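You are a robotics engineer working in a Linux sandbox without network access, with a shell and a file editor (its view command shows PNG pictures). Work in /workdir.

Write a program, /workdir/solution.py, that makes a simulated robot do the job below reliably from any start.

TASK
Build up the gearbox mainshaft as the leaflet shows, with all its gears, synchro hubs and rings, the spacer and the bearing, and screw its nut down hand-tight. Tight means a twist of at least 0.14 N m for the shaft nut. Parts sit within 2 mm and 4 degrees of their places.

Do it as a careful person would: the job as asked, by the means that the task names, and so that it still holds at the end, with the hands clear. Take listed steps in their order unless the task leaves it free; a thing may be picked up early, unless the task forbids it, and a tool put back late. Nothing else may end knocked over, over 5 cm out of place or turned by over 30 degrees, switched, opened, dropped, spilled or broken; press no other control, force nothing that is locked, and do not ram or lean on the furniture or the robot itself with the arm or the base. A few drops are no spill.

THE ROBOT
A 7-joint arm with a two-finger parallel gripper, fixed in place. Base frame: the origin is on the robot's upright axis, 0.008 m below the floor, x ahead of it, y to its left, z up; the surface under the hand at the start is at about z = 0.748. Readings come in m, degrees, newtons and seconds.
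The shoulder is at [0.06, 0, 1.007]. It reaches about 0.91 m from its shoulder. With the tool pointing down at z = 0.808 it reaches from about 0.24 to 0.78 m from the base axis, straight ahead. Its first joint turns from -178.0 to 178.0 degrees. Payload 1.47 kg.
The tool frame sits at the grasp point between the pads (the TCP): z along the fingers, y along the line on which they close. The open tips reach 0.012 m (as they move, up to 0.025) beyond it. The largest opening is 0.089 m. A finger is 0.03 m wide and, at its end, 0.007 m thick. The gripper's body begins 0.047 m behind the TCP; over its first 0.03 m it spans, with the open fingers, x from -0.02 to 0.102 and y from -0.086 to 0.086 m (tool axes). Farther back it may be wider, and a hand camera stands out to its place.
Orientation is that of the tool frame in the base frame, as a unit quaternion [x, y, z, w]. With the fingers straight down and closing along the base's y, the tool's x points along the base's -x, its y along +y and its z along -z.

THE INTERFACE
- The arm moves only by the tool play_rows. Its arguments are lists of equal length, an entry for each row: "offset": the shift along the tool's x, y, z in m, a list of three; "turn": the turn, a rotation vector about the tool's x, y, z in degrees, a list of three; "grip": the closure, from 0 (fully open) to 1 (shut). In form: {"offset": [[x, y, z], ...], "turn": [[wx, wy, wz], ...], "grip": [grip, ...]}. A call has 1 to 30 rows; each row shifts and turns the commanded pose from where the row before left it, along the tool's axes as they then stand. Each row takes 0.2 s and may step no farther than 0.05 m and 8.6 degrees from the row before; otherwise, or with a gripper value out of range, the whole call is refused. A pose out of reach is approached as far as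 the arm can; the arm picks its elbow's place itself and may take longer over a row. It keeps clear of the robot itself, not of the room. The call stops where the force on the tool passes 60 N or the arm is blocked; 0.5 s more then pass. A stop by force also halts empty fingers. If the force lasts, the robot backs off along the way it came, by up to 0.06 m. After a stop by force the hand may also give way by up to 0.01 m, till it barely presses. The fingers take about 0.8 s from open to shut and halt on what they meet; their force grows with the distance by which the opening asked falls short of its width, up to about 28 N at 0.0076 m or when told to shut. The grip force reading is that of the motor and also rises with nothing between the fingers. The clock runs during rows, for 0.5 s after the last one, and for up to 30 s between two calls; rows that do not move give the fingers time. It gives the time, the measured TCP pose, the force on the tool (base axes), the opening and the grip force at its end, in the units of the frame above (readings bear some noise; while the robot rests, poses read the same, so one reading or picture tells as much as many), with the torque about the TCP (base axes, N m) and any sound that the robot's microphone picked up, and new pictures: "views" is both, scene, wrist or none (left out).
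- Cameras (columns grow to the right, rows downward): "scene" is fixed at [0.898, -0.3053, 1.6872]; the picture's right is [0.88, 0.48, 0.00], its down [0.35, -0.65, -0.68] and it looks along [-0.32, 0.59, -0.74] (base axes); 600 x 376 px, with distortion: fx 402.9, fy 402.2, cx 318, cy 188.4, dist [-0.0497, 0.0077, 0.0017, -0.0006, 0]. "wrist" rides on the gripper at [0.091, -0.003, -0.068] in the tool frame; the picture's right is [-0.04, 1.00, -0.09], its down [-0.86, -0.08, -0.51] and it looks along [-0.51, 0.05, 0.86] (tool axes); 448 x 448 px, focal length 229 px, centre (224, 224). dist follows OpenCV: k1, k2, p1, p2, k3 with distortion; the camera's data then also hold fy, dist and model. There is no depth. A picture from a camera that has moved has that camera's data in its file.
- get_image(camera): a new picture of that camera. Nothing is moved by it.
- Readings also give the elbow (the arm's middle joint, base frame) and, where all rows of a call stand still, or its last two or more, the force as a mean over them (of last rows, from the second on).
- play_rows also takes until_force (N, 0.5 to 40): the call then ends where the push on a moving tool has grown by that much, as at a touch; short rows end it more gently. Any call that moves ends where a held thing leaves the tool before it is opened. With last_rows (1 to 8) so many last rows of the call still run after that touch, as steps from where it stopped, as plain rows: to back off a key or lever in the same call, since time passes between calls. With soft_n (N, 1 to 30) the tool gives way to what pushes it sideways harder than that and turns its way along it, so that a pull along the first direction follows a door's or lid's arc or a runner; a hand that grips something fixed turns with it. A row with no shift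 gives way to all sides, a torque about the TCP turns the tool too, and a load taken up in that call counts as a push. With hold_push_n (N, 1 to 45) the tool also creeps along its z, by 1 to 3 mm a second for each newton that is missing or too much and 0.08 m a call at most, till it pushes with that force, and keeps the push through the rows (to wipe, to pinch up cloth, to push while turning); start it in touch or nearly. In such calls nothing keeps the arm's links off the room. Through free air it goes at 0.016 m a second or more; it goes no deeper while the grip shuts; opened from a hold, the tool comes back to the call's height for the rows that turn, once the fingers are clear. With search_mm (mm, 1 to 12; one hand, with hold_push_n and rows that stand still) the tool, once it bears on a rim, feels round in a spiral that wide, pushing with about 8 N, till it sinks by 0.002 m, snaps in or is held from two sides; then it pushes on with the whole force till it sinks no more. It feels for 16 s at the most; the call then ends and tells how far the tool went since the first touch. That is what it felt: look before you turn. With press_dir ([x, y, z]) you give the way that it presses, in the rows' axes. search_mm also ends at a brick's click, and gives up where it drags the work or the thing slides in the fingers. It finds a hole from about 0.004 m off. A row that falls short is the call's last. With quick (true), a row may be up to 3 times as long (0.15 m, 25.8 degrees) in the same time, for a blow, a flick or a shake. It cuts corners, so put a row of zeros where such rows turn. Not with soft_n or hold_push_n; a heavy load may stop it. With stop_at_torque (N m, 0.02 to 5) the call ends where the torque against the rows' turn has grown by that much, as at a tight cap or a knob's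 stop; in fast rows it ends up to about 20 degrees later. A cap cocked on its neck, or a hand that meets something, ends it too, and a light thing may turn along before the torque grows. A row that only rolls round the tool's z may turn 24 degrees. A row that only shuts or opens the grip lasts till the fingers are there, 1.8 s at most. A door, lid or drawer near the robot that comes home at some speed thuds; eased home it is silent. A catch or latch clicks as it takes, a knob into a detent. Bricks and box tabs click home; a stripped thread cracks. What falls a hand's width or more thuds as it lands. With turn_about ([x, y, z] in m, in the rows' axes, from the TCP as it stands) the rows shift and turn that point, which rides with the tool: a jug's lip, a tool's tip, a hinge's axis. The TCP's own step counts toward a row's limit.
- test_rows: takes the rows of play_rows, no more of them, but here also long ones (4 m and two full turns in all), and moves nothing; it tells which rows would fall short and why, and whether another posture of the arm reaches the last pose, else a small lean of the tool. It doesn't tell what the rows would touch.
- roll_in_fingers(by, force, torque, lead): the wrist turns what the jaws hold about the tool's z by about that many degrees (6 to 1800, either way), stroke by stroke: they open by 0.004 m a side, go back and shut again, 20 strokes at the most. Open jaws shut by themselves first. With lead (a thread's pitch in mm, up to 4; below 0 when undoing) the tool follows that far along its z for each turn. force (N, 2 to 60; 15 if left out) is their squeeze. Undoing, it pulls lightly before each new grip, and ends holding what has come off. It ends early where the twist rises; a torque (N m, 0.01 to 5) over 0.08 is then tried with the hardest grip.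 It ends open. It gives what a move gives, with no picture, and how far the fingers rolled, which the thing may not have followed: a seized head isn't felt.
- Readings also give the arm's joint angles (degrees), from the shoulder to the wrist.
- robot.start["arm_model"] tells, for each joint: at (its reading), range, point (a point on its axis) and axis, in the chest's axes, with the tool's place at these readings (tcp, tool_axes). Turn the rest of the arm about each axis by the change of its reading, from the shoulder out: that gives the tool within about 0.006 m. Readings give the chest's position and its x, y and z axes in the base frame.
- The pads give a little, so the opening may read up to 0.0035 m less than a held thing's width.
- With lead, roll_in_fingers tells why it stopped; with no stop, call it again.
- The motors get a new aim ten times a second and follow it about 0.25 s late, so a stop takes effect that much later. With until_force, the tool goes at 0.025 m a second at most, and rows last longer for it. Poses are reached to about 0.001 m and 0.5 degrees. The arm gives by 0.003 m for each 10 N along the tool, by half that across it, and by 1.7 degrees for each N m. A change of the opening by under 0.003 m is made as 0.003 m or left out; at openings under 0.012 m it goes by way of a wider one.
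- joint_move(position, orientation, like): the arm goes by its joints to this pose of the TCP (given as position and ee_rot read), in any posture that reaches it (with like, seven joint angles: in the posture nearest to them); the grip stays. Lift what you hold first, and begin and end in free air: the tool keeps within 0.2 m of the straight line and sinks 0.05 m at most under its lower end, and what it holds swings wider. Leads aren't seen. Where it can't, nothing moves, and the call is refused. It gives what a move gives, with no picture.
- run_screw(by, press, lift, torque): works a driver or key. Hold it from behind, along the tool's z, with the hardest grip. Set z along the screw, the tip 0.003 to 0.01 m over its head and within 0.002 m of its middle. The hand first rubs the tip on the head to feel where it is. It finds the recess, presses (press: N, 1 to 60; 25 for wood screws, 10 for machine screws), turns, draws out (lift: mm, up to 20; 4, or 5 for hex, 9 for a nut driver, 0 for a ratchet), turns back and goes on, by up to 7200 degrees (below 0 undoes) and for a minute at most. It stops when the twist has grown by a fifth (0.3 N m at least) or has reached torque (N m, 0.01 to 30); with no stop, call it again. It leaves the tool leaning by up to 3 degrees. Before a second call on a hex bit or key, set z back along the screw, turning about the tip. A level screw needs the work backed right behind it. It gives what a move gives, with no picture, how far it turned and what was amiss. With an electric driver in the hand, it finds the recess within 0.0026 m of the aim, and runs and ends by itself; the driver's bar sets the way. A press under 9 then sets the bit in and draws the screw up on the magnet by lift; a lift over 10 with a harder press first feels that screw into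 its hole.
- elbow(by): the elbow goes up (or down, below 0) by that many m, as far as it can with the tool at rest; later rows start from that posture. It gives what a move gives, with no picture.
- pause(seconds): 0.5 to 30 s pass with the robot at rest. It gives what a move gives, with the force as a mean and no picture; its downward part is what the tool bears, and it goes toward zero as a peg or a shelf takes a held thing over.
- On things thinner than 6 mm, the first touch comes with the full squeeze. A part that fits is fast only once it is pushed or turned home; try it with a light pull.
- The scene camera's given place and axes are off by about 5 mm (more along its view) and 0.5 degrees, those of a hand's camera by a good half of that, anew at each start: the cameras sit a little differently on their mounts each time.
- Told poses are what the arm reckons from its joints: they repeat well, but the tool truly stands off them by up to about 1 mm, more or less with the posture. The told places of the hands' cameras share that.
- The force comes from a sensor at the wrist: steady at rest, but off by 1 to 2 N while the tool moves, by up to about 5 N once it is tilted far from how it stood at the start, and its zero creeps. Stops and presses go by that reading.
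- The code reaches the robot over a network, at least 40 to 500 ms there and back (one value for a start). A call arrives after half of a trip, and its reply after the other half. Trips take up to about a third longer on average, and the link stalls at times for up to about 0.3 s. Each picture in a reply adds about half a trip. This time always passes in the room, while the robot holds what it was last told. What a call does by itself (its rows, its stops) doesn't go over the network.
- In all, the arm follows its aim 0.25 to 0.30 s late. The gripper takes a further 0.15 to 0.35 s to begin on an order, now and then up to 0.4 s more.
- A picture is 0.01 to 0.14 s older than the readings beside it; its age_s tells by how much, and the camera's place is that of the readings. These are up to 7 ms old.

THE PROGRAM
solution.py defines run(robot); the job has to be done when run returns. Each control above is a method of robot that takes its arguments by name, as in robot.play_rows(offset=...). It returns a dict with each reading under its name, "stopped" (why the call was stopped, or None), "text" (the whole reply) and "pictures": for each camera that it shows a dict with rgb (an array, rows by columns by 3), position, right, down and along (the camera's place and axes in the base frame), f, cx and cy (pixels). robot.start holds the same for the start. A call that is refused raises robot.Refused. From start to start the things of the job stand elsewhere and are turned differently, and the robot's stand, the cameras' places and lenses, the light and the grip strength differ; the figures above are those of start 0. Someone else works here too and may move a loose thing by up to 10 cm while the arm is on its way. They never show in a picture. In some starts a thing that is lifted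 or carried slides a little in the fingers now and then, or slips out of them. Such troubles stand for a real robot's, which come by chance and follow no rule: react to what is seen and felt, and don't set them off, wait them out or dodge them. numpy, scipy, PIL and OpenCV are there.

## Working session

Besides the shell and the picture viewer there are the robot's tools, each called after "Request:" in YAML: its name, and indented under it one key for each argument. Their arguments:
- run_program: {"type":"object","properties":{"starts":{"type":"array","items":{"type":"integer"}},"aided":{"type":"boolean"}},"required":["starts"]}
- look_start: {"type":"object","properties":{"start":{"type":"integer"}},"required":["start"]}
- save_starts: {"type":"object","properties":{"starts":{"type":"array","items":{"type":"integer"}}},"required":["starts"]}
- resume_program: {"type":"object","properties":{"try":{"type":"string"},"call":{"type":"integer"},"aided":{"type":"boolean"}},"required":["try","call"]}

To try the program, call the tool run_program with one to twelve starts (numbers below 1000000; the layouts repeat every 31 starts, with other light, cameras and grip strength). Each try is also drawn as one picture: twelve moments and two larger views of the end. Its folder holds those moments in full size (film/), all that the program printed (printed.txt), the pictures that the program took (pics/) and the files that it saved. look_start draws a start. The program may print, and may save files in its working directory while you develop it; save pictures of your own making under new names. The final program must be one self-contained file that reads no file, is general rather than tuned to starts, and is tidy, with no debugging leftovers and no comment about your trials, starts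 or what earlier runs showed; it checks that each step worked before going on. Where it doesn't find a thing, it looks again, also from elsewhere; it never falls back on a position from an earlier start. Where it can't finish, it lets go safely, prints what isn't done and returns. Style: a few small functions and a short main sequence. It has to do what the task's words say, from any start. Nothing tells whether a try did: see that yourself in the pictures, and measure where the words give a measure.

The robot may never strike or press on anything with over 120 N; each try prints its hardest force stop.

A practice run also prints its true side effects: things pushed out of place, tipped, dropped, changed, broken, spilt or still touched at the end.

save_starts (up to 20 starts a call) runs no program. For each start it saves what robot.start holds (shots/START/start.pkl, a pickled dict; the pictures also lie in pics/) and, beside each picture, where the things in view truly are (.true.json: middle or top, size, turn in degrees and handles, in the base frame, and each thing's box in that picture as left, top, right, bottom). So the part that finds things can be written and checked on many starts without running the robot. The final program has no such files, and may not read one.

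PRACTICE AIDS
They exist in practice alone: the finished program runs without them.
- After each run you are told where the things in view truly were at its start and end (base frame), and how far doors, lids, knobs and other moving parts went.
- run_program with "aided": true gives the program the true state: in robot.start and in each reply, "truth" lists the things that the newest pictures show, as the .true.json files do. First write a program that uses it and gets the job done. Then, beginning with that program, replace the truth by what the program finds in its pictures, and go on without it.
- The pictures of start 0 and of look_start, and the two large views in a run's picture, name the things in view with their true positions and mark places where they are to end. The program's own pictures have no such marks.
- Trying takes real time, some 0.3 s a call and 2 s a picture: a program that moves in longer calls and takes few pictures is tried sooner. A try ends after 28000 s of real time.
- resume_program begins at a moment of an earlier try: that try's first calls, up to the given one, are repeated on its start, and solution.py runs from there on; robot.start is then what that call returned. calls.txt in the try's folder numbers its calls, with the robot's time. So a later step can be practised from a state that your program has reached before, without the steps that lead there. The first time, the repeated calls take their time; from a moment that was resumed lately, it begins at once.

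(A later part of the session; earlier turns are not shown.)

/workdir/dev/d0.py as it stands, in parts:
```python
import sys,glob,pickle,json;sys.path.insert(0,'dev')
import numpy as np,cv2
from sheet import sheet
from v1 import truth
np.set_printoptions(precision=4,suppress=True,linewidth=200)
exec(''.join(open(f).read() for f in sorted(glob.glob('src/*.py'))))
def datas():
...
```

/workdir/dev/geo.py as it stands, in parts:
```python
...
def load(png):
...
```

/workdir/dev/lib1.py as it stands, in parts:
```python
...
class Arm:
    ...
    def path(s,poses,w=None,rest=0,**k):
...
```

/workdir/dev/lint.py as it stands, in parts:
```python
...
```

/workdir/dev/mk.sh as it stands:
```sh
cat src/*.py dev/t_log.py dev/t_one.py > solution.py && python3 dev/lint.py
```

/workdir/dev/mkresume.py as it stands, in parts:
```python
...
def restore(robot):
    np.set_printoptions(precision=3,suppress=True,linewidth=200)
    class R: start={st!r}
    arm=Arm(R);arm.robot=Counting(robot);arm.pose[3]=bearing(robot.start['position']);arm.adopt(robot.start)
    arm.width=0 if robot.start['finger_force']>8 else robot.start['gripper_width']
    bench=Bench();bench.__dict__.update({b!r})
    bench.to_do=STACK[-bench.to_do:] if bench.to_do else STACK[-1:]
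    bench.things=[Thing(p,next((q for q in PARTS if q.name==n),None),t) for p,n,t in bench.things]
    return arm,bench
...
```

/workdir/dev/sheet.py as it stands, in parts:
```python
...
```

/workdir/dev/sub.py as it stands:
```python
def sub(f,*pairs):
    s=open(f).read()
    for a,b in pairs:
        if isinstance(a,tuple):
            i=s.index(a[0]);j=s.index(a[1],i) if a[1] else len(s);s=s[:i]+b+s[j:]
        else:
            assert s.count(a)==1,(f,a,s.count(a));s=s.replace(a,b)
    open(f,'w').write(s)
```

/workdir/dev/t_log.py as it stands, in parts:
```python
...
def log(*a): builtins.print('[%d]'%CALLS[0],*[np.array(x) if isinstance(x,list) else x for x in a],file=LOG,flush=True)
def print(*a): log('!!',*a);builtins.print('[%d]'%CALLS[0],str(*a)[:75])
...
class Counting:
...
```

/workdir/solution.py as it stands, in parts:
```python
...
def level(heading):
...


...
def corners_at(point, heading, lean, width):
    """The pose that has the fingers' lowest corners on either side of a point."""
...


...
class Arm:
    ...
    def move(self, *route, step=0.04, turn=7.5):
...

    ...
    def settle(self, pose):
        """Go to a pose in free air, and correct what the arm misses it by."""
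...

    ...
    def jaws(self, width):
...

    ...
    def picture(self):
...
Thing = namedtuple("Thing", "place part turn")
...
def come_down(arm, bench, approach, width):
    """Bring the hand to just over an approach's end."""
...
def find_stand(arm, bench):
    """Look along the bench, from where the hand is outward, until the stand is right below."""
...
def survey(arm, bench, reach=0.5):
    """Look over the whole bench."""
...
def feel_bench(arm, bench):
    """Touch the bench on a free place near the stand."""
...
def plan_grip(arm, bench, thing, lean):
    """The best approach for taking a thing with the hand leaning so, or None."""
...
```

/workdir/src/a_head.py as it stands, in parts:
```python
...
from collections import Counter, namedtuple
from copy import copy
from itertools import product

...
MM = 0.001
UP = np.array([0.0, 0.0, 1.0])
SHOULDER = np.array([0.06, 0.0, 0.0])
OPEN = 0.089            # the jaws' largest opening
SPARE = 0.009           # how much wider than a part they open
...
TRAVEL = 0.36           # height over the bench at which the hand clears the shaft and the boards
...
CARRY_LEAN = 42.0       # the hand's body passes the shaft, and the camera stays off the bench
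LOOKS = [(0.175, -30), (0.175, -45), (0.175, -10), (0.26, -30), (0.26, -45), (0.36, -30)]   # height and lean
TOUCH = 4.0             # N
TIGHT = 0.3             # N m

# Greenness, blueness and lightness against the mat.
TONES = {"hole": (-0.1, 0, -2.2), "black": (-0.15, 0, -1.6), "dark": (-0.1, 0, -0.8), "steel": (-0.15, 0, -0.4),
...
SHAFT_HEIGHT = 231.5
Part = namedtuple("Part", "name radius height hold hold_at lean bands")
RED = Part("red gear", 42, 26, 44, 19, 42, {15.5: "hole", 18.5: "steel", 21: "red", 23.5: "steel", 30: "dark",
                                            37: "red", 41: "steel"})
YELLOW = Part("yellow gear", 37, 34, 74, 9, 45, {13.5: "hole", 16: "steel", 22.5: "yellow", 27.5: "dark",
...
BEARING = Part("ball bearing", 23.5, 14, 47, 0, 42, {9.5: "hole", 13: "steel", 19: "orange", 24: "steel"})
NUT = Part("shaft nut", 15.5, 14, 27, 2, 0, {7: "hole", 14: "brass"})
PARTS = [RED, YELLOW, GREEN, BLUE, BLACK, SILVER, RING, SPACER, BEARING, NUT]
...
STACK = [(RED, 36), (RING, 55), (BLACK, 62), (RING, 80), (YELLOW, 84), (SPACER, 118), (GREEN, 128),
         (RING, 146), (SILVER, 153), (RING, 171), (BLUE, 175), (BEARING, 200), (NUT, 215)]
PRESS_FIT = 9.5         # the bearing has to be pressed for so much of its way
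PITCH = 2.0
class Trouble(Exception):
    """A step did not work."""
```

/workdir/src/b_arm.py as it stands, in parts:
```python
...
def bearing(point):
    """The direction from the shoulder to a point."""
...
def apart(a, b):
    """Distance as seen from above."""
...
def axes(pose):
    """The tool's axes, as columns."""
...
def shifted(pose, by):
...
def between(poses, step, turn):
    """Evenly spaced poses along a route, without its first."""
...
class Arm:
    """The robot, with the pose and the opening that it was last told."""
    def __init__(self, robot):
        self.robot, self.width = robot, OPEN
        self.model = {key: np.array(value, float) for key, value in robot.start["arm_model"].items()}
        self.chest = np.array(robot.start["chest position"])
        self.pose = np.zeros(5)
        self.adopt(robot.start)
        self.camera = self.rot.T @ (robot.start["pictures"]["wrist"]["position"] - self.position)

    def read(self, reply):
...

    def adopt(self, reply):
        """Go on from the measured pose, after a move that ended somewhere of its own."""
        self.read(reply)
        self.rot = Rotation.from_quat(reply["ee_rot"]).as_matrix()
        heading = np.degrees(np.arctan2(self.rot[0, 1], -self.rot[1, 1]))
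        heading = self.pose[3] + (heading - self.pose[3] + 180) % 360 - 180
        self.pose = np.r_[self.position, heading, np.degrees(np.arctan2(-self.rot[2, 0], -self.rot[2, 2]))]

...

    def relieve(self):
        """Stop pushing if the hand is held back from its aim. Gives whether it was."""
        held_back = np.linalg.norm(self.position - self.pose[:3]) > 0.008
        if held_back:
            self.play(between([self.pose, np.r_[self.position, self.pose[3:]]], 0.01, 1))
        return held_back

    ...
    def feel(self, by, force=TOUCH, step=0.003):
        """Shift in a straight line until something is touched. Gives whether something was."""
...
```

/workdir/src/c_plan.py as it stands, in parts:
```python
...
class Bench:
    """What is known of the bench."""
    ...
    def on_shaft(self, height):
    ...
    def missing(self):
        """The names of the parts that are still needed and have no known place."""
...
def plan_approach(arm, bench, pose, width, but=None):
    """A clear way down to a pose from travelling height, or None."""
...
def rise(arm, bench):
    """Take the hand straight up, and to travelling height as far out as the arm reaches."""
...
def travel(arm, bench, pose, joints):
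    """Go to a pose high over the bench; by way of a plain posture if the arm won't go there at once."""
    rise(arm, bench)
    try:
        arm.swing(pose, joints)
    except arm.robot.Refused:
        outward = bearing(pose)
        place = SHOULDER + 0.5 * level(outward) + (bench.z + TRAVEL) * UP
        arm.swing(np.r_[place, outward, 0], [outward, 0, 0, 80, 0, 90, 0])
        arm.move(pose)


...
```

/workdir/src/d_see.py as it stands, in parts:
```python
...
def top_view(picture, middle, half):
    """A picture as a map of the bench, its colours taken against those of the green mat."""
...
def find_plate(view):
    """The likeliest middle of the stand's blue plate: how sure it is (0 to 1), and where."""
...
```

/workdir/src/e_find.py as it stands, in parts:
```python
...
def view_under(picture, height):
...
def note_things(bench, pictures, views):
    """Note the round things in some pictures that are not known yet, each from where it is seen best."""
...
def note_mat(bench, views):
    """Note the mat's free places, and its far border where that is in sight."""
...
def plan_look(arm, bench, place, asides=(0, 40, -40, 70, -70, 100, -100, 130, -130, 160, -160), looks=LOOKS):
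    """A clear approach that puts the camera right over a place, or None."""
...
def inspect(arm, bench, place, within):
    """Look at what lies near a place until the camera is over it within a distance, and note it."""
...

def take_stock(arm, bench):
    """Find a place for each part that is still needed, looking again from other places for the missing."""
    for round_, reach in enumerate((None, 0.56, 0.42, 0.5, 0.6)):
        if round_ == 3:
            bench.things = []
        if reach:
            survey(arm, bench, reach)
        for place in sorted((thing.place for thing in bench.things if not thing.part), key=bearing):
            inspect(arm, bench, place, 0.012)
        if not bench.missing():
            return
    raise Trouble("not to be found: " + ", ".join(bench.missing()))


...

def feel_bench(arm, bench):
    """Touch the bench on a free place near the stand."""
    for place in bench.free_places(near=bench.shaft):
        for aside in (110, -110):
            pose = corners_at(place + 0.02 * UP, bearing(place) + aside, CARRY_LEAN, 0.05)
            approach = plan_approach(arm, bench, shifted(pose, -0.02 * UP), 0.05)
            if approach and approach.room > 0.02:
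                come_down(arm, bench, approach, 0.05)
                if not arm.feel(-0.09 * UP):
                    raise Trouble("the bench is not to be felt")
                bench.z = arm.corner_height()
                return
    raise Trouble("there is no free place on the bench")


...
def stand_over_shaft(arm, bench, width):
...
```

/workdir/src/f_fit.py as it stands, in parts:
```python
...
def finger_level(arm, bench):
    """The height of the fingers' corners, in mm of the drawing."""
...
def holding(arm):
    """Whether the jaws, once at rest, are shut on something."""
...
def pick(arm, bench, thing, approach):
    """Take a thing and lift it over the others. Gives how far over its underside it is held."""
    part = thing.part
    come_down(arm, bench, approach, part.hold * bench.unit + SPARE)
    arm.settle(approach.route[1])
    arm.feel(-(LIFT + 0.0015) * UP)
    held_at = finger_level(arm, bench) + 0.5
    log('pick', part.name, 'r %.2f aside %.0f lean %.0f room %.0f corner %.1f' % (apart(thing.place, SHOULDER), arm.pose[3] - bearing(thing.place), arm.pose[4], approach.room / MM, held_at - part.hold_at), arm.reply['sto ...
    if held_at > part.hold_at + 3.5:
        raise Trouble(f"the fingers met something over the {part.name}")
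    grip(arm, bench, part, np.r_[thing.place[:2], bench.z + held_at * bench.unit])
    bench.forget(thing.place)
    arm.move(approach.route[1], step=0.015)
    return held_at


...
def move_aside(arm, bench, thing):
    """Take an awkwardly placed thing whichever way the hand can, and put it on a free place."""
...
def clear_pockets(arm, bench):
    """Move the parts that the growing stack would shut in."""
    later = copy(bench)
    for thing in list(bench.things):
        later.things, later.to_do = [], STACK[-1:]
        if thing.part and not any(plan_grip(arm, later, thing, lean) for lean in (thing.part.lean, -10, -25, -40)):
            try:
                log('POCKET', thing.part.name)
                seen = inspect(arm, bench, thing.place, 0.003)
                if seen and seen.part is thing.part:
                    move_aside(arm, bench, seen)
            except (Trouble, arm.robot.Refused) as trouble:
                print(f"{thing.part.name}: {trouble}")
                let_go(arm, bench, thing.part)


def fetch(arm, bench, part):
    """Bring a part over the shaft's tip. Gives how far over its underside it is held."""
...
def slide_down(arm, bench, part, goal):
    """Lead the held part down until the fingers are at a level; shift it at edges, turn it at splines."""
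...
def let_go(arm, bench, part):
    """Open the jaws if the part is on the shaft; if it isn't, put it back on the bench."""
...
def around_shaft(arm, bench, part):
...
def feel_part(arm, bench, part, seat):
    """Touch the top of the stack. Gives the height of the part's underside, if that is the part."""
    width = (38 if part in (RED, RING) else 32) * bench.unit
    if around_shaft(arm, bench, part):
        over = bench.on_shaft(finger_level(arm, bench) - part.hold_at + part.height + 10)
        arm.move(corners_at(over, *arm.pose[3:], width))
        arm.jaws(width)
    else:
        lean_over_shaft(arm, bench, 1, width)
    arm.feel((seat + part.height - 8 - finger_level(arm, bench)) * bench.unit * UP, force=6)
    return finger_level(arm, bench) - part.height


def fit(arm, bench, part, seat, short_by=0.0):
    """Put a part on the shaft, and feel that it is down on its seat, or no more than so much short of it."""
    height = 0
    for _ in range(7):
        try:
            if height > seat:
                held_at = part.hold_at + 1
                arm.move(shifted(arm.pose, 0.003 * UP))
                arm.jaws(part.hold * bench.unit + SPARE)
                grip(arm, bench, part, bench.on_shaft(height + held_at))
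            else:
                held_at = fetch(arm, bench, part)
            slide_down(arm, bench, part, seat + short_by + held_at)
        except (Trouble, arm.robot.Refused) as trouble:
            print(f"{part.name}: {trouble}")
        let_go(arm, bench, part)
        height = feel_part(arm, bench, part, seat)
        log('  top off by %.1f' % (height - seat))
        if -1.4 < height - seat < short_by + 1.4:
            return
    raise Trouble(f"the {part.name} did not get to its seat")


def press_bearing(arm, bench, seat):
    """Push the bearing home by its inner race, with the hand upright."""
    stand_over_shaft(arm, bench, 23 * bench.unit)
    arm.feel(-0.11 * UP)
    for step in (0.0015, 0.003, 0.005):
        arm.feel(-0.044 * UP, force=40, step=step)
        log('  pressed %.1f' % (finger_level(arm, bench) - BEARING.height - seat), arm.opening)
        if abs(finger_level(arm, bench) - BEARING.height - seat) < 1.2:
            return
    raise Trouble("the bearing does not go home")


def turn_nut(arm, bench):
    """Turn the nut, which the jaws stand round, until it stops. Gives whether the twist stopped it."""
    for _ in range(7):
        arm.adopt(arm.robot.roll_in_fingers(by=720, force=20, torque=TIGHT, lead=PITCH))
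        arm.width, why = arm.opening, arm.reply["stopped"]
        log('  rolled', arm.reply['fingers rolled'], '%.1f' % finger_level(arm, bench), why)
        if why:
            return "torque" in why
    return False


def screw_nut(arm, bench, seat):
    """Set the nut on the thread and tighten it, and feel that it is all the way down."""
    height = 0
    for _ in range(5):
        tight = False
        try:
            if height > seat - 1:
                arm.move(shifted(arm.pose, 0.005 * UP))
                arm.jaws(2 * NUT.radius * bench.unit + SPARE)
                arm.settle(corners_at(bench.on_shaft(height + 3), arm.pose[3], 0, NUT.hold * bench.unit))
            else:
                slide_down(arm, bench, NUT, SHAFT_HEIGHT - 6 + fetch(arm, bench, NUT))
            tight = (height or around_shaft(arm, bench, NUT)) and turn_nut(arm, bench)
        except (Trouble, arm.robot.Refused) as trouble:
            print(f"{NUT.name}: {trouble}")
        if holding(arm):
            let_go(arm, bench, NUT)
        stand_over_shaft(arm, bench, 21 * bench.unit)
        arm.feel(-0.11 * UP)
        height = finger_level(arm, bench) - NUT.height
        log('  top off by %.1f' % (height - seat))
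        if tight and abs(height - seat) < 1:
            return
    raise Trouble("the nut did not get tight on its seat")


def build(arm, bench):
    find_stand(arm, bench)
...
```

View /workdir/runs/023_start21/film.png

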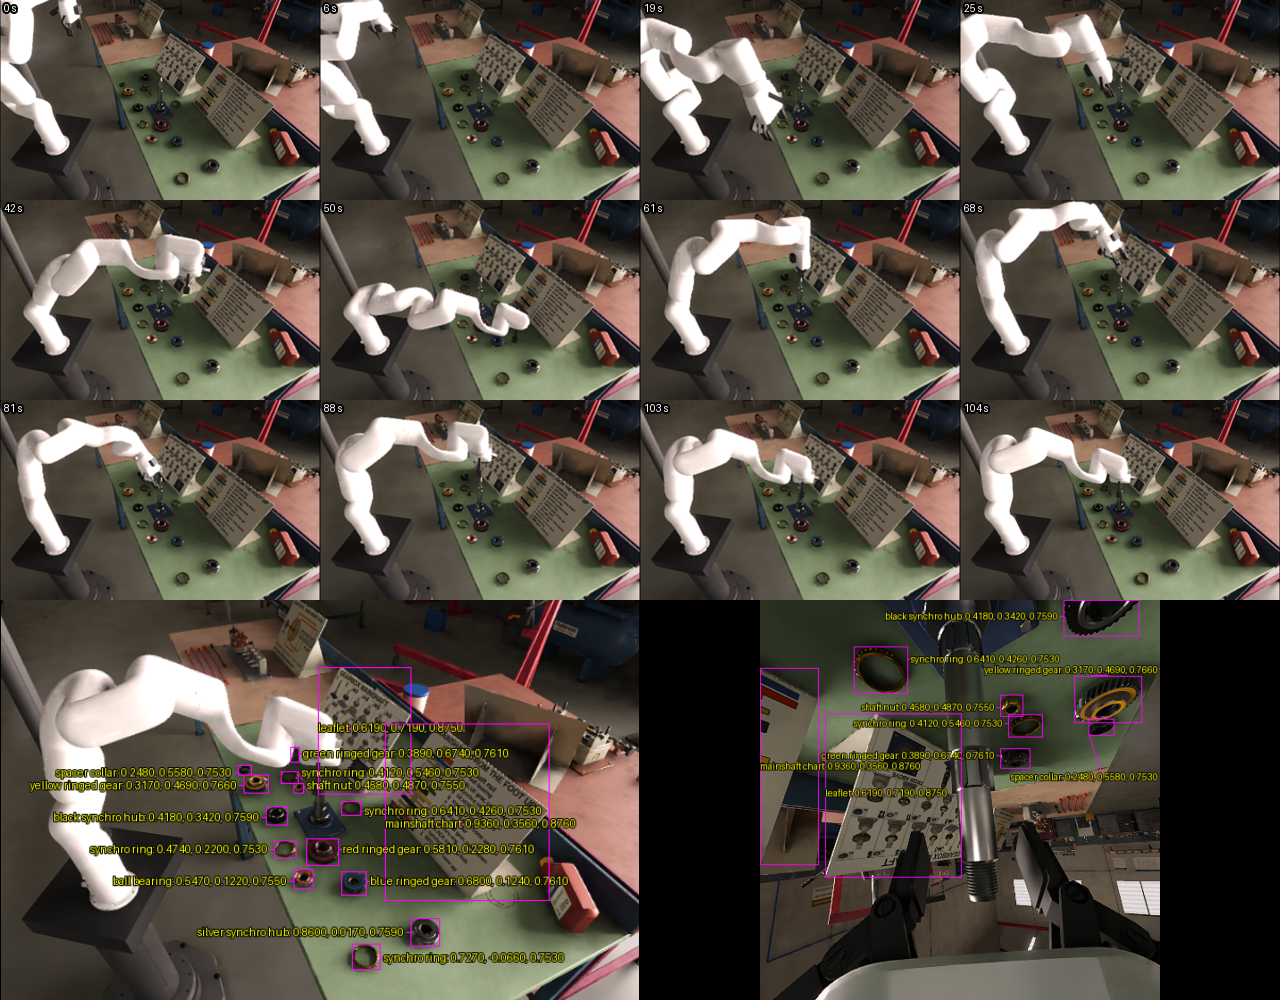

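```bash
cd /workdir && ls runs/023_start21/pics; cat dev/geo.py | head -12; grep -vE "DROP|AT r" runs/023_start19/log.txt | head -30 | cut -c1-140; head -8 runs/023_start17/log.txt | cut -c1-140; tail -1 runs/023_start17/log.txt; grep -B3 "met something" runs/023_start1[78]/log.txt runs/022_start14/log.txt | cut -c1-160
```

```text
000_scene.json
000_scene.png
000_wrist.json
000_wrist.png
002_wrist.json
002_wrist.png
005_wrist.json
005_wrist.png
007_wrist.json
007_wrist.png
010_wrist.json
010_wrist.png
013_wrist.json
013_wrist.png
015_wrist.json
015_wrist.png
018_wrist.json
018_wrist.png
021_wrist.json
021_wrist.png
023_wrist.json
023_wrist.png
import numpy as np,cv2,json,pickle
def load(png):
    c=json.load(open(png[:-4]+'.json'))
    for k in ('position','right','down','along'): c[k]=np.array(c[k],float)
    c['rgb']=cv2.imread(png)[:,:,::-1].copy()
    return c
def K(c): return np.array([[c['f'],0,c['cx']],[0,c.get('fy',c['f']),c['cy']],[0,0,1.]])
def Rc(c): return np.array([c['right'],c['down'],c['along']])
def ray(c,uv):
    uv=np.array(uv,float).reshape(-1,1,2)
    n=cv2.undistortPoints(uv,K(c),np.array(c.get('dist',np.zeros(5)),float)).reshape(-1,2)
    d=np.c_[n,np.ones(len(n))]@Rc(c)
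[150] pick red gear r 0.52 aside -75 lean 42 room 28 corner -2.2 False
[154]   width 43.4
[155] STOP stopped in row 4: the held thing left the tool; the commanded pose is now the measured one [0.577 0.098 0.818]
[155] !! red gear: stopped in row 4: the held thing left the tool; the commanded pose is now the measured one
[166]   top off by -7.6
[218] pick red gear r 0.52 aside -74 lean 42 room 35 corner -2.1 False
[221]   width 51.3
[222] !! red gear: the jaws missed the red gear
[232]   top off by -7.3
[244] pick red gear r 0.52 aside -73 lean 42 room 34 corner -0.0 False
[248]   width 42.6
[249] STOP stopped in row 4: the held thing left the tool; the commanded pose is now the measured one [0.569 0.104 0.831]
[249] !! red gear: stopped in row 4: the held thing left the tool; the commanded pose is now the measured one
[260]   top off by -6.9
[311] pick red gear r 0.52 aside 73 lean 42 room 39 corner -1.2 False
[314]   width 43.0
[315]   route [0.316 0.262 0.138 0.   ]
[320]   HELD along -0.7 across -0.7 up -1.0 tilt 1
[323]   stop 1.6 heading 168.0 shift 0 w 42.6 [ 0.8 -0.4 -2.6]
[327]   top off by -0.2
[337] pick synchro ring r 0.71 aside -136 lean 42 room 20 corner 0.4 False
[341]   width 54.7
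[342]   route [0.305 0.305 0.23  0.   ]
[345]   HELD along 1.9 across 0.1 up 0.3 tilt 0
[348]   stop 0.4 heading -72.0 shift 0 w 53.4 [-0.3  0.6  0.4]
[352]   top off by -0.3
[364] pick black hub r 0.64 aside 116 lean 43 room 38 corner -1.1 False
[367]   width 60.1
[368]   route [0.399 0.211 0.14  0.   ]
[369] STOP stopped in row 5: the held thing left the tool; the commanded pose is now the measured one [0.244 0.609 0.815]
[132] pick red gear r 0.62 aside -110 lean 42 room 16 corner -2.0 False
[136]   width 52.4
[137] !! red gear: the jaws missed the red gear
[147]   top off by -7.8
[159] pick red gear r 0.62 aside -113 lean 42 room 16 corner -0.3 False
[163]   width 43.3
[164]   route [0.192 0.192 0.118 0.   ]
[169]   HELD along -0.7 across -0.5 up -1.5 tilt 0
[514] trouble the fingers met something over the shaft nut
runs/023_start17/log.txt-[502] STOP stopped in row 4: the held thing left the tool; the commanded pose is now the measured one [0.384 0.681 0.82 ]
runs/023_start17/log.txt-[502] trouble stopped in row 4: the held thing left the tool; the commanded pose is now the measured one
runs/023_start17/log.txt-[514] pick shaft nut r 0.42 aside 7 lean 0 room 4 corner 19.7 True
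runs/023_start17/log.txt:[514] trouble the fingers met something over the shaft nut
--
runs/023_start18/log.txt-[463] DROP 7 ball bearing d 52
runs/023_start18/log.txt-[463]    AT r 103 z 0 tilt 180
runs/023_start18/log.txt-[474] pick shaft nut r 0.41 aside -20 lean 0 room 39 corner 12.2 True
runs/023_start18/log.txt:[474] trouble the fingers met something over the shaft nut
--
runs/022_start14/log.txt-[354]   stop 0.6 heading 140.2 shift 0 w 37.1 [-0.7 -0.2  1.3]
runs/022_start14/log.txt-[358]   top off by -0.1
runs/022_start14/log.txt-[368] pick green gear r 0.61 aside 103 lean 41 room 6 corner 8.1 True
runs/022_start14/log.txt:[368] !! green gear: the fingers met something over the green gear
```

```bash
cd /workdir && cat > /tmp/a.py <<'EOF'
exec(open('dev/d0.py').read())
from geo import load
class R: start=pickle.load(open('shots/21/start.pkl','rb'))
arm=Arm(R);b=Bench()
P=[load(f) for f in sorted(glob.glob('runs/023_start21/pics/0*_wrist.png'))][1:]
print(len(P),arm.camera)
for p in P: print(find_plate(view_under(p,b.z)))
sure,b.shaft=find_plate(view_under(P[3],b.z));P=P[4:]
vs=[top_view(p,b.on_shaft(0),.75) for p in P];note_things(b,P,vs);note_mat(b,vs)
print(len(b.things));print(np.c_[apart(b.fence,SHOULDER),bearing(b.fence.T)].T)
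for t in b.things:
    print(t.place,apart(t.place,SHOULDER),[ (a.room,a.last_joints) if a else None for a in [plan_look(arm,b,t.place,side*np.array([90,60,120]),LOOKS[:1]) for side in (1,-1)]])
print(arm.model['range'],arm.model['at'])
EOF
python3 /tmp/a.py
```

```text
9 [ 0.0944 -0.0001 -0.0697]
(np.float32(0.23937899), array([0.5377, 0.356 , 0.748 ]))
(np.float32(0.14959057), array([0.0219, 0.7084, 0.748 ]))
(np.float32(0.7777241), array([0.5583, 0.3429, 0.748 ]))
(np.float32(0.8103876), array([0.5545, 0.3439, 0.748 ]))
(np.float32(0.19115396), array([0.6824, 0.1351, 0.748 ]))
(np.float32(0.631752), array([0.5539, 0.3459, 0.748 ]))
(np.float32(0.7208902), array([0.5561, 0.3437, 0.748 ]))
(np.float32(0.7138413), array([0.5596, 0.3424, 0.748 ]))
(0.0, array([0.1525, 0.6865, 0.748 ]))
15
[[  0.7454   0.759    0.7742   0.79     0.8063   0.8269   0.8589   0.8521   0.8477   0.8438   0.8404   0.8359   0.8338   0.8322   0.8315   0.8634   0.8037   0.7941   0.7955   0.7979   0.801
    0.8046   0.8074   0.812    0.8175   0.8235   0.8301   0.8373   0.8467   0.855    0.8638   0.874    0.8404   0.825    0.8101   0.7959]
 [-24.0797 -22.6365 -21.0533 -19.5323 -18.0719 -16.5907  19.7247  21.1819  22.6096  24.0514  25.5056  27.3392  28.8169  30.3011  32.5934  38.1972  39.009   41.0874  43.1341  44.5618  46.3846
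   47.9907  49.4889  50.8661  52.4236  53.9595  55.472   56.9596  58.4918  59.9222  61.3243  62.8738  85.5973  87.0462  88.5492  90.1072]]
[0.3201 0.4657 0.748 ] 0.5334121295958689 [None, None]
[0.5515 0.1187 0.748 ] 0.5056302403931158 [None, None]
[0.6815 0.1207 0.748 ] 0.6331119490263944 [None, None]
[0.4141 0.5417 0.748 ] 0.6471674435569207 [None, None]
[0.4159 0.3422 0.748 ] 0.49372629056998785 [None, None]
[0.4621 0.4837 0.748 ] 0.6290072336626981 [None, None]
[0.5839 0.2262 0.748 ] 0.5706466945492631 [None, None]
[0.4759 0.2162 0.748 ] 0.468737933178018 [None, None]
[0.2505 0.5585 0.748 ] 0.5900953312813109 [None, None]
[ 0.7244 -0.0709  0.748 ] 0.6681722607232361 [None, None]
[0.6419 0.4222 0.748 ] 0.7189300730947344 [None, None]
[0.3941 0.6737 0.748 ] 0.7519936834841101 [None, None]
[0.6255 0.3187 0.748 ] 0.6491224383735322 [None, None]
[ 0.8224 -0.0009  0.748 ] 0.7624005312170237 [None, None]
[0.8655 0.0107 0.748 ] 0.8055710645250362 [None, None]
[[-175.  175.]
 [-116.  118.]
 [-175.  175.]
 [  -3.  181.]
 [-175.  175.]
 [ -95.  178.]
 [-175.  175.]] [ 81.19 -12.21   1.26  88.41   0.27 103.82 -97.53]
```

```bash
cd /workdir && cat >> /tmp/a.py <<'EOF'
print('----')
for t in b.things[:8]:
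  for aside in (90,60,-90):
    pose=np.r_[t.place[:2],b.z+.175,bearing(t.place)+aside,-30];pose=shifted(pose,-axes(pose)@arm.camera)
    a=plan_approach(arm,b,pose,OPEN);print(aside,a and round(a.room,4),end='; ')
  print(pose[2]-b.z)
import collections
C=[]
for s in range(80):
    R.start=pickle.load(open(f'shots/{s}/start.pkl','rb'));C.append(Arm(R).camera)
C=np.array(C);print(C.min(0),C.max(0),np.sort(C@[.5,0,-.866])[[0,40,-5,-1]])
EOF
python3 /tmp/a.py | sed -n '/----/,$p'
```

```text
----
90 0.0058; 60 0.0058; -90 0.0058; 0.06743802935622456
90 0.0058; 60 0.0058; -90 0.0058; 0.06743802935622456
90 0.0058; 60 0.0058; -90 0.0058; 0.06743802935622456
90 0.005; 60 0.005; -90 0.0058; 0.06743802935622456
90 0.0017; 60 0.0058; -90 0.0058; 0.06743802935622456
90 None; 60 None; -90 0.005; 0.06743802935622456
90 0.0058; 60 0.0058; -90 None; 0.06743802935622456
90 0.0058; 60 0.0058; -90 0.0058; 0.06743802935622456
[ 0.0835 -0.005  -0.0705] [ 0.096   0.0069 -0.0629] [0.0969 0.1025 0.1071 0.108 ]
```

```bash
cd /workdir && sed -i 's/LOOKS = \[(0.175, -30), (0.175, -45), (0.175, -10)/LOOKS = [(0.185, -30), (0.185, -45), (0.185, -10)/' src/a_head.py && cat > dev/t_red.py <<'EOF'
def run(robot):
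    np.set_printoptions(precision=3,suppress=True,linewidth=200)
    arm,bench=Arm(Counting(robot)),Bench()
    find_stand(arm, bench);survey(arm, bench);feel_bench(arm, bench)
    def red():
        arm.picture();return next(t for t in arm.reply['truth'] if t['name'][:3]=='red')
    t=next(t for t in robot.start['truth'] if t['name'][:3]=='red');bench.unit=t['size'][0]/84
    log(t,bench.z)
    a=plan_grip(arm,bench,Thing(np.array(t['centre']),RED,0),42);come_down(arm,bench,a,.07)
    for hold,z,d in [(44,19.5,0),(44,21,0),(44,22,0),(44,19.5,2),(44,19.5,-2),(44,21,2),(44,21,-2),(53,14.3,0),(53,15.5,0),(53,14.3,2),(53,14.3,-2),(53,15.5,2),(53,15.5,-2),(44,19.5,4),(44,19.5,-4)]:
        try:
            t=red();p=np.r_[t['centre'][:2],bench.z+z*bench.unit]+d*MM*level(arm.pose[3])
            arm.jaws(.07);pose=corners_at(p,*arm.pose[3:],hold*bench.unit)
            arm.move(shifted(pose,.02*UP));arm.jaws(hold*bench.unit+SPARE);arm.settle(pose);arm.jaws(0);w=arm.opening;f=arm.reply['finger_force']
            up=shifted(pose,.015*UP);arm.move(up,step=.015)
            for k in (0,90):
                v=.008*level(arm.pose[3]+k);arm.move(shifted(up,v+.015*UP),shifted(up,-v),shifted(up,v+.015*UP),up)
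            robot.pause(seconds=4);t2=red()
            log(hold,z,d,'w %.1f -> %.1f f %.0f sink %.1f tilt %s'%(w/bench.unit,arm.opening/bench.unit,f,(t['centre'][2]+.015-t2['centre'][2])/MM,t2['tilt']))
            arm.move(shifted(pose,.003*UP))
        except Trouble as e: log(hold,z,d,'LOST w %.1f'%(w/bench.unit))
        arm.jaws(.07);arm.move(shifted(pose,.03*UP))
EOF
cat src/*.py dev/t_log.py dev/t_red.py > solution.py && python3 dev/lint.py
```

```text
unused: {'time', 'pickle', 'build'} lines 1029 long [1017, 1021]
```

Request:
run_program:
  starts: [19,14,10]
  aided: true

```text
start 19: the program ran to its end; ended at 346 s after 242 calls; force stops 0; side effects: none; picture: runs/024_start19/film.png
truly, at the start (base frame, m): red ringed gear middle [0.575, 0.101, 0.745], turned 53.0 degrees; synchro ring middle [0.545, 0.456, 0.737], turned -166.0 degrees; black synchro hub middle [0.093, 0.636, 0.743], turned 172.0 degrees; synchro ring middle [0.3, 0.666, 0.737], turned 18.0 degrees; yellow ringed gear middle [0.703, -0.027, 0.749], turned -63.0 degrees; spacer collar middle [0.433, 0.019, 0.737], turned 123.0 degrees; green ringed gear middle [0.229, 0.456, 0.744], turned -81.0 degrees; synchro ring middle [0.426, 0.156, 0.737], turned -91.0 degrees; silver synchro hub middle [0.257, 0.37, 0.743], turned 72.0 degrees; synchro ring middle [0.503, 0.235, 0.737], turned 133.0 degrees; blue ringed gear middle [0.357, 0.497, 0.744], turned -153.0 degrees; ball bearing middle [0.145, 0.547, 0.739], turned -130.0 degrees; shaft nut middle [0.363, 0.231, 0.739], turned 86.0 degrees
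truly, at the end (base frame, m): red ringed gear middle [0.581, 0.108, 0.745], turned 44.0 degrees; synchro ring middle [0.545, 0.456, 0.737], turned -166.0 degrees; black synchro hub middle [0.093, 0.636, 0.743], turned 172.0 degrees; synchro ring middle [0.3, 0.666, 0.737], turned 18.0 degrees; yellow ringed gear middle [0.703, -0.027, 0.749], turned -63.0 degrees; spacer collar middle [0.433, 0.019, 0.737], turned 123.0 degrees; green ringed gear middle [0.229, 0.456, 0.744], turned -81.0 degrees; synchro ring middle [0.426, 0.156, 0.737], turned -91.0 degrees; silver synchro hub middle [0.257, 0.37, 0.743], turned 72.0 degrees; synchro ring middle [0.503, 0.235, 0.737], turned 133.0 degrees; blue ringed gear middle [0.357, 0.497, 0.744], turned -153.0 degrees; shaft nut middle [0.363, 0.231, 0.739], turned 86.0 degrees; mainshaft chart middle [0.832, 0.335, 0.865], turned -46.0 degrees

start 14: the program ran to its end; ended at 368 s after 229 calls; force stops 0; side effects: none; picture: runs/024_start14/film.png
truly, at the start (base frame, m): red ringed gear middle [0.428, 0.327, 0.76], turned -149.0 degrees; synchro ring middle [0.404, 0.424, 0.751], turned 74.0 degrees; black synchro hub middle [0.246, 0.506, 0.758], turned -89.0 degrees; synchro ring middle [0.699, 0.056, 0.751], turned 29.0 degrees; yellow ringed gear middle [0.695, -0.2, 0.764], turned 93.0 degrees; spacer collar middle [0.224, 0.402, 0.751], turned 44.0 degrees; green ringed gear middle [0.594, 0.294, 0.759], turned 164.0 degrees; synchro ring middle [0.872, -0.033, 0.751], turned 79.0 degrees; silver synchro hub middle [0.608, -0.078, 0.758], turned -80.0 degrees; synchro ring middle [0.479, 0.044, 0.751], turned -88.0 degrees; blue ringed gear middle [0.674, 0.194, 0.759],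 turned -175.0 degrees; ball bearing middle [0.568, 0.408, 0.754], turned -41.0 degrees; shaft nut middle [0.421, 0.108, 0.754], turned -72.0 degrees
truly, at the end (base frame, m): red ringed gear middle [0.42, 0.324, 0.76], turned -136.0 degrees; synchro ring middle [0.404, 0.424, 0.751], turned 74.0 degrees; black synchro hub middle [0.246, 0.506, 0.758], turned -89.0 degrees; synchro ring middle [0.699, 0.056, 0.751], turned 29.0 degrees; yellow ringed gear middle [0.695, -0.2, 0.764], turned 93.0 degrees; spacer collar middle [0.224, 0.402, 0.751], turned 44.0 degrees; green ringed gear middle [0.594, 0.294, 0.759], turned 164.0 degrees; synchro ring middle [0.872, -0.033, 0.751], turned 79.0 degrees; silver synchro hub middle [0.608, -0.078, 0.758], turned -80.0 degrees; synchro ring middle [0.479, 0.044, 0.751], turned -88.0 degrees; blue ringed gear middle [0.674, 0.194, 0.759], turned -175.0 degrees; ball bearing middle [0.568, 0.408, 0.754], turned -41.0 degrees; shaft nut middle [0.421, 0.108, 0.754], turned -72.0 degrees; leaflet middle [0.678, 0.616, 0.879], turned -55.0 degrees

start 10: the program ran to its end; ended at 368 s after 244 calls; force stops 0; side effects: none; picture: runs/024_start10/film.png
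truly, at the start (base frame, m): red ringed gear middle [0.549, -0.426, 0.757], turned 96.0 degrees; synchro ring middle [0.315, -0.646, 0.749], turned 148.0 degrees; black synchro hub middle [0.679, -0.33, 0.755], turned 102.0 degrees; synchro ring middle [0.431, -0.365, 0.749], turned 131.0 degrees; yellow ringed gear middle [0.143, -0.587, 0.762], turned -121.0 degrees; spacer collar middle [0.398, -0.278, 0.749], turned 42.0 degrees; green ringed gear middle [0.064, -0.651, 0.757], turned 46.0 degrees; synchro ring middle [0.239, -0.432, 0.749], turned -70.0 degrees; silver synchro hub middle [0.63, -0.235, 0.755], turned -100.0 degrees; synchro ring middle [0.104, -0.495, 0.749], turned 80.0 degrees; blue ringed gear middle [-0.04, -0.734, 0.757], turned -41.0 degrees; ball bearing middle [0.46, -0.468, 0.751], turned 57.0 degrees; shaft nut middle [0.463, -0.312, 0.751], turned 119.0 degrees
truly, at the end (base frame, m): red ringed gear middle [0.583, -0.427, 0.757], turned 91.0 degrees; synchro ring middle [0.315, -0.646, 0.749], turned 148.0 degrees; black synchro hub middle [0.679, -0.33, 0.755], turned 102.0 degrees; synchro ring middle [0.431, -0.365, 0.749], turned 131.0 degrees; yellow ringed gear middle [0.143, -0.587, 0.762], turned -121.0 degrees; spacer collar middle [0.398, -0.278, 0.749], turned 42.0 degrees; green ringed gear middle [0.064, -0.651, 0.757], turned 46.0 degrees; synchro ring middle [0.239, -0.432, 0.749], turned -70.0 degrees; silver synchro hub middle [0.63, -0.235, 0.755], turned -100.0 degrees; synchro ring middle [0.104, -0.495, 0.749], turned 80.0 degrees; blue ringed gear middle [-0.04, -0.734, 0.757], turned -41.0 degrees; ball bearing middle [0.46, -0.468, 0.751], turned 57.0 degrees; shaft nut middle [0.463, -0.312, 0.751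], turned 119.0 degrees; leaflet middle [0.7, -0.606, 0.886], turned -153.0 degrees
```

```bash
cd /workdir && for s in 19 14 10; do echo == $s; grep -v STOP runs/024_start$s/log.txt | cut -c1-200; done
```

```text
== 19
[17] {'name': 'red ringed gear', 'centre': [0.575, 0.101, 0.745], 'size': [0.081, 0.081, 0.025], 'yaw': 53.0, 'tilt': 0, 'foot_top_z': [0.732, 0.757]} 0.732321639419557
[31] 44 19.5 0 w 43.1 -> 42.3 f 28 sink 2.0 tilt 0
[44] 44 21 0 w 42.3 -> 42.3 f 28 sink 1.0 tilt 0
[56] 44 22 0 LOST w 42.3
[70] 44 19.5 2 w 42.3 -> 42.3 f 28 sink 1.0 tilt 0
[83] 44 19.5 -2 w 42.3 -> 42.3 f 28 sink 0.0 tilt 0
[98] 44 21 2 w 42.3 -> 42.3 f 28 sink 0.0 tilt 0
[112] 44 21 -2 w 42.3 -> 42.3 f 27 sink 0.0 tilt 0
[125] 53 14.3 0 w 51.9 -> 51.9 f 28 sink 1.0 tilt 0
[140] 53 15.5 0 w 51.9 -> 51.9 f 28 sink 1.0 tilt 0
[153] 53 14.3 2 w 51.9 -> 51.9 f 28 sink 0.0 tilt 0
[168] 53 14.3 -2 w 51.9 -> 51.9 f 28 sink 0.0 tilt 0
[182] 53 15.5 2 LOST w 51.9
[196] 53 15.5 -2 w 51.9 -> 51.9 f 28 sink 1.0 tilt 0
[211] 44 19.5 4 w 42.3 -> 42.3 f 28 sink 2.0 tilt 4
[226] 44 19.5 -4 w 42.3 -> 42.3 f 28 sink 1.0 tilt 0
== 14
[17] {'name': 'red ringed gear', 'centre': [0.428, 0.327, 0.76], 'size': [0.09, 0.09, 0.028], 'yaw': -149.0, 'tilt': 0, 'foot_top_z': [0.746, 0.774]} 0.746421639419557
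[30] 44 19.5 0 w 44.1 -> 44.1 f 28 sink 0.0 tilt 0
[43] 44 21 0 w 44.1 -> 44.1 f 27 sink 0.0 tilt 0
[56] 44 22 0 w 44.1 -> 44.1 f 28 sink 0.0 tilt 0
[71] 44 19.5 2 w 44.1 -> 44.1 f 28 sink -1.0 tilt 0
[86] 44 19.5 -2 w 44.1 -> 44.1 f 28 sink 0.0 tilt 0
[99] 44 21 2 w 44.1 -> 44.1 f 28 sink 0.0 tilt 0
[110] 44 21 -2 LOST w 44.1
[122] 53 14.3 0 w 54.1 -> 54.1 f 28 sink 0.0 tilt 0
[133] 53 15.5 0 LOST w 54.1
[142] 53 14.3 2 LOST w 53.4
[154] 53 14.3 -2 w 53.8 -> 53.0 f 28 sink 1.0 tilt 8
[169] 53 15.5 2 w 52.6 -> 52.6 f 28 sink 1.0 tilt 0
[184] 53 15.5 -2 w 52.6 -> 52.6 f 28 sink -1.0 tilt 0
[199] 44 19.5 4 w 42.9 -> 42.9 f 28 sink 0.0 tilt 4
[214] 44 19.5 -4 w 42.9 -> 42.6 f 28 sink 0.0 tilt 6
== 10
[17] {'name': 'red ringed gear', 'centre': [0.549, -0.426, 0.757], 'size': [0.091, 0.091, 0.028], 'yaw': 96.0, 'tilt': 0, 'foot_top_z': [0.743, 0.771]} 0.7438344380248846
[32] 44 19.5 0 w 43.2 -> 43.2 f 28 sink 0.0 tilt 0
[47] 44 21 0 w 43.2 -> 43.2 f 28 sink -2.0 tilt 0
[62] 44 22 0 w 42.9 -> 42.9 f 28 sink 0.0 tilt 0
[77] 44 19.5 2 w 43.2 -> 43.2 f 28 sink -1.0 tilt 0
[92] 44 19.5 -2 w 43.2 -> 43.2 f 28 sink 0.0 tilt 0
[107] 44 21 2 w 42.9 -> 42.9 f 28 sink 0.0 tilt 0
[122] 44 21 -2 w 42.9 -> 42.9 f 28 sink 0.0 tilt 0
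[137] 53 14.3 0 w 52.3 -> 52.3 f 27 sink 0.0 tilt 0
[149] 53 15.5 0 LOST w 52.3
[161] 53 14.3 2 w 52.1 -> 52.1 f 28 sink -1.0 tilt 0
[172] 53 14.3 -2 LOST w 52.3
[186] 53 15.5 2 w 52.1 -> 52.1 f 28 sink 0.0 tilt 0
[201] 53 15.5 -2 w 52.1 -> 52.1 f 28 sink 0.0 tilt 0
[214] 44 19.5 4 w 42.4 -> 42.4 f 28 sink 0.0 tilt 0
[228] 44 19.5 -4 w 42.4 -> 42.4 f 28 sink 0.0 tilt 0
```

```bash
cd /workdir && cat > /tmp/e.py <<'EOF'
import sys;sys.path.insert(0,'dev')
from sub import sub
sub('src/a_head.py',
 ('from copy import copy\n','from contextlib import contextmanager\nfrom copy import copy\n'),
 ('TIGHT = 0.3             # N m\n','TIGHT = 0.3             # N m\nTRIES = 8\n'),
 ('''RED = Part("red gear", 42, 26, 44, 19, 42, {15.5: "hole", 18.5: "steel", 21: "red", 23.5: "steel", 30: "dark",
                                            37:''','''RED = Part("red gear", 42, 26, 44, 19.5, 42, {15.5: "hole", 18.5: "steel", 21: "red", 23.5: "steel", 30: "dark",
                                              37:'''),
 ('''    """A step did not work."""

''','''    """A step did not work."""


@contextmanager
def reporting(subject):
    """Print the trouble that a step meets, and go on after it."""
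    try:
        yield
    except Trouble as trouble:
        print(f"{subject}: {trouble}")

'''))
sub('src/b_arm.py',
 ('''        self.adopt(robot.start)
''','''        self.read(robot.start)
        self.adopt()
'''),
 (('    def adopt(','    def relieve('),'''    def call(self, control, **arguments):
        """Use one of the robot's controls. Gives why it stopped, or None."""
        try:
            self.read(control(**arguments))
        except self.robot.Refused as refusal:
            raise Trouble(refusal) from None
        return self.reply["stopped"]

    def adopt(self):
        """Go on from the measured pose, after a move that ended somewhere of its own."""
        self.rot = Rotation.from_quat(self.reply["ee_rot"]).as_matrix()
        heading = np.degrees(np.arctan2(self.rot[0, 1], -self.rot[1, 1]))
        heading = self.pose[3] + (heading - self.pose[3] + 180) % 360 - 180
        self.pose = np.r_[self.position, heading, np.degrees(np.arctan2(-self.rot[2, 0], -self.rot[2, 2]))]

    def swing(self, pose, joints):
        """Go to a pose by the joints, high over the bench."""
        why = self.call(self.robot.joint_move, position=pose[:3].tolist(), like=list(map(float, joints)),
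                        orientation=Rotation.from_matrix(axes(pose)).as_quat().tolist())
        self.pose, self.rot = pose, axes(pose)
        if why:
            self.adopt()
            raise Trouble(why)

    def play(self, poses, **options):
        """Pass through poses, a row for each. Gives why it stopped, or None."""
        for first in range(0, len(poses), 30):
            rows = [self.pose] + poses[first:first + 30]
            rots = [self.rot] + [axes(pose) for pose in rows[1:]]
            why = self.call(
                self.robot.play_rows,
                offset=[(rot.T @ (b - a)[:3]).tolist() for rot, a, b in zip(rots, rows, rows[1:])],
                turn=[Rotation.from_matrix(a.T @ b).as_rotvec(degrees=True).tolist() for a, b in zip(rots, rots[1:])],
                grip=[float(1 - self.width / OPEN)] * (len(rows) - 1), **options)
            self.pose, self.rot = rows[-1], rots[-1]
            if why:
                return why
        return None

    def move(self, *route, step=0.04, turn=7.5):
        why = self.play(between([self.pose, *route], step, turn))
        if why:
            self.adopt()
            raise Trouble(why)
        if self.relieve():
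            raise Trouble("something holds the hand back")

'''))
sub('src/c_plan.py',
 ('    except arm.robot.Refused:\n','    except Trouble:\n'))
sub('src/e_find.py',
 (('def take_stock(','def feel_bench('),'''def take_stock(arm, bench, wanted):
    """Find out what the unknown things are. While a wanted part is missing, look again from other places."""
    for round_, reach in enumerate((None, 0.56, 0.42, 0.5, 0.6)):
        if not any(part.name in bench.missing() for part in wanted):
            return
        if round_ == 3:
            bench.things = []
        if reach:
            survey(arm, bench, reach)
        for place in sorted((thing.place for thing in bench.things if not thing.part), key=bearing):
            with reporting("a close look"):
                inspect(arm, bench, place, 0.012)


def locate(arm, bench, part):
    """Where exactly a part lies now."""
    for _ in range(3):
        take_stock(arm, bench, [part])
        places = [thing.place for thing in bench.things if thing.part is part]
        if not places:
            break
        thing = inspect(arm, bench, places[-1], 0.003)
        if thing and thing.part is part:
            return thing
    raise Trouble("it is not to be seen")


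'''))
sub('src/f_fit.py',
 ('    held_at = finger_level(arm, bench) + 0.5\n','    held_at = max(finger_level(arm, bench) + 0.5, part.hold_at)\n'),
 ('''            try:
                log('POCKET', thing.part.name)
                seen = inspect(arm, bench, thing.place, 0.003)
                if seen and seen.part is thing.part:
                    move_aside(arm, bench, seen)
            except (Trouble, arm.robot.Refused) as trouble:
                print(f"{thing.part.name}: {trouble}")
                let_go(arm, bench, thing.part)
''','''            with reporting(thing.part.name):
                log('POCKET', thing.part.name)
                seen = inspect(arm, bench, thing.place, 0.003)
                if seen and seen.part is thing.part:
                    move_aside(arm, bench, seen)
            let_go(arm, bench, thing.part)
'''),
 (('def fit(','def press_bearing('),'''def regrip(arm, bench, part, height):
    """Take hold of a part that hangs on the shaft. Gives how far over its underside it is held."""
    arm.move(shifted(arm.pose, 0.003 * UP))
    arm.jaws(part.hold * bench.unit + SPARE)
    grip(arm, bench, part, bench.on_shaft(height + part.hold_at + 1))
    return part.hold_at + 1


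def fit(arm, bench, part, seat, short_by=0.0):
    """Put a part on the shaft, and feel that it is down on its seat, or no more than so much short of it."""
    for count in range(TRIES):
        with reporting(part.name):
            height = feel_part(arm, bench, part, seat) if count else 0
            if count: log('  top off by %.1f' % (height - seat))
            if -1.4 < height - seat < short_by + 1.4:
                return
            held_at = regrip(arm, bench, part, height) if height > seat else fetch(arm, bench, part)
            slide_down(arm, bench, part, seat + short_by + held_at)
    raise Trouble(f"the {part.name} did not get to its seat")


'''),
 ('''    """Touch the top of the stack. Gives the height of the part's underside, if that is the part."""
''','''    """Let go, and touch the top of the stack. Gives the height of the part's underside, if that is the part."""
    let_go(arm, bench, part)
'''),
 (('def turn_nut(',None),'''def turn_nut(arm, bench):
    """Turn the nut, which the jaws stand round, until it stops. Gives whether the twist stopped it."""
    for _ in range(7):
        why = arm.call(arm.robot.roll_in_fingers, by=720, force=20, torque=TIGHT, lead=PITCH)
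        arm.adopt()
        arm.width = arm.opening
        log('  rolled', arm.reply['fingers rolled'], '%.1f' % finger_level(arm, bench), why)
        if why:
            return "torque" in why
    return False


def feel_nut(arm, bench):
    """Let go, and touch the top of the stack. Gives the height of the nut's underside, if that is the nut."""
    let_go(arm, bench, NUT)
    stand_over_shaft(arm, bench, 21 * bench.unit)
    arm.feel(-0.11 * UP)
    return finger_level(arm, bench) - NUT.height


def screw_nut(arm, bench, seat):
    """Set the nut on the thread and tighten it, and feel that it is all the way down."""
    tight = False
    for count in range(TRIES):
        with reporting(NUT.name):
            height = feel_nut(arm, bench) if count else 0
            if count: log('  top off by %.1f' % (height - seat))
            if tight and abs(height - seat) < 1:
                return
            if height > seat - 2:
                regrip(arm, bench, NUT, height)
            else:
                slide_down(arm, bench, NUT, SHAFT_HEIGHT - 6 + fetch(arm, bench, NUT))
            tight = around_shaft(arm, bench, NUT) and turn_nut(arm, bench)
    raise Trouble("the nut did not get tight on its seat")


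'''))
open('src/g_main.py','w').write('''# ---------------------------------------------------------------- the job

def insist(step, *arguments):
    """Do a step, up to three times if it meets trouble."""
    for _ in range(2):
        with reporting(step.__name__):
            return step(*arguments)
    return step(*arguments)


def build(arm, bench):
    for step in (find_stand, survey, feel_bench, feel_shaft, measure_squint):
        insist(step, arm, bench)
    insist(take_stock, arm, bench, PARTS)
    insist(clear_pockets, arm, bench)
    for part, seat in STACK:
        if part is NUT:
            screw_nut(arm, bench, seat)
        elif part is BEARING:
            fit(arm, bench, part, seat, PRESS_FIT)
            insist(press_bearing, arm, bench, seat)
        else:
            fit(arm, bench, part, seat)
        bench.to_do.pop(0)


def withdraw(arm, bench):
    """Lower whatever is still held until it rests, let go, and take the hand clear."""
    if holding(arm):
        arm.feel(-TRAVEL * UP)
        arm.jaws(arm.opening + SPARE)
    rise(arm, bench)


def run(robot):
    arm, bench = Arm(robot), Bench()
    with reporting("Giving up"):
        build(arm, bench)
    with reporting("The hand is not clear"):
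        withdraw(arm, bench)
    left = ", ".join(part.name for part, _ in bench.to_do)
    print(f"Not done: {left}." if left else "The mainshaft is built up and its nut is tight.")
''')
open('dev/t_one.py','w').write('''run0=run;Bench0=Bench;B=Bench0();Bench=lambda:B
def run(robot):
    np.set_printoptions(precision=3,suppress=True,linewidth=200)
    try: run0(Counting(robot))
    finally:
        log(B.z,B.unit,B.shaft,B.squint)
        pickle.dump(B.__dict__|{"start":robot.start,"to_do":len(B.to_do),"things":[(t.place,t.part and t.part.name,t.turn) for t in B.things]},open('bench.pkl','wb'))
''')
open('dev/final.sh','w').write('''cat src/*.py | grep -vE "^\\s*(if count: )?log[(.]" > solution.py && python3 dev/lint.py\n''')
EOF
python3 /tmp/e.py && sed -i 's/arm.adopt(robot.start)/arm.read(robot.start);arm.adopt()/' dev/mkresume.py && sh dev/final.sh && grep -n "log" solution.py; sh dev/mk.sh
```

```text
unused: set() lines 1009 long []
410:    """Greenness, blueness and lightness of each pixel, as logarithms, so that light cancels out."""
411:    r, g, b = np.log(cv2.GaussianBlur(picture["rgb"].astype(np.float32), (0, 0), 0.7) + 5).transpose(2, 0, 1)
unused: {'time'} lines 1053 long [1053]
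```

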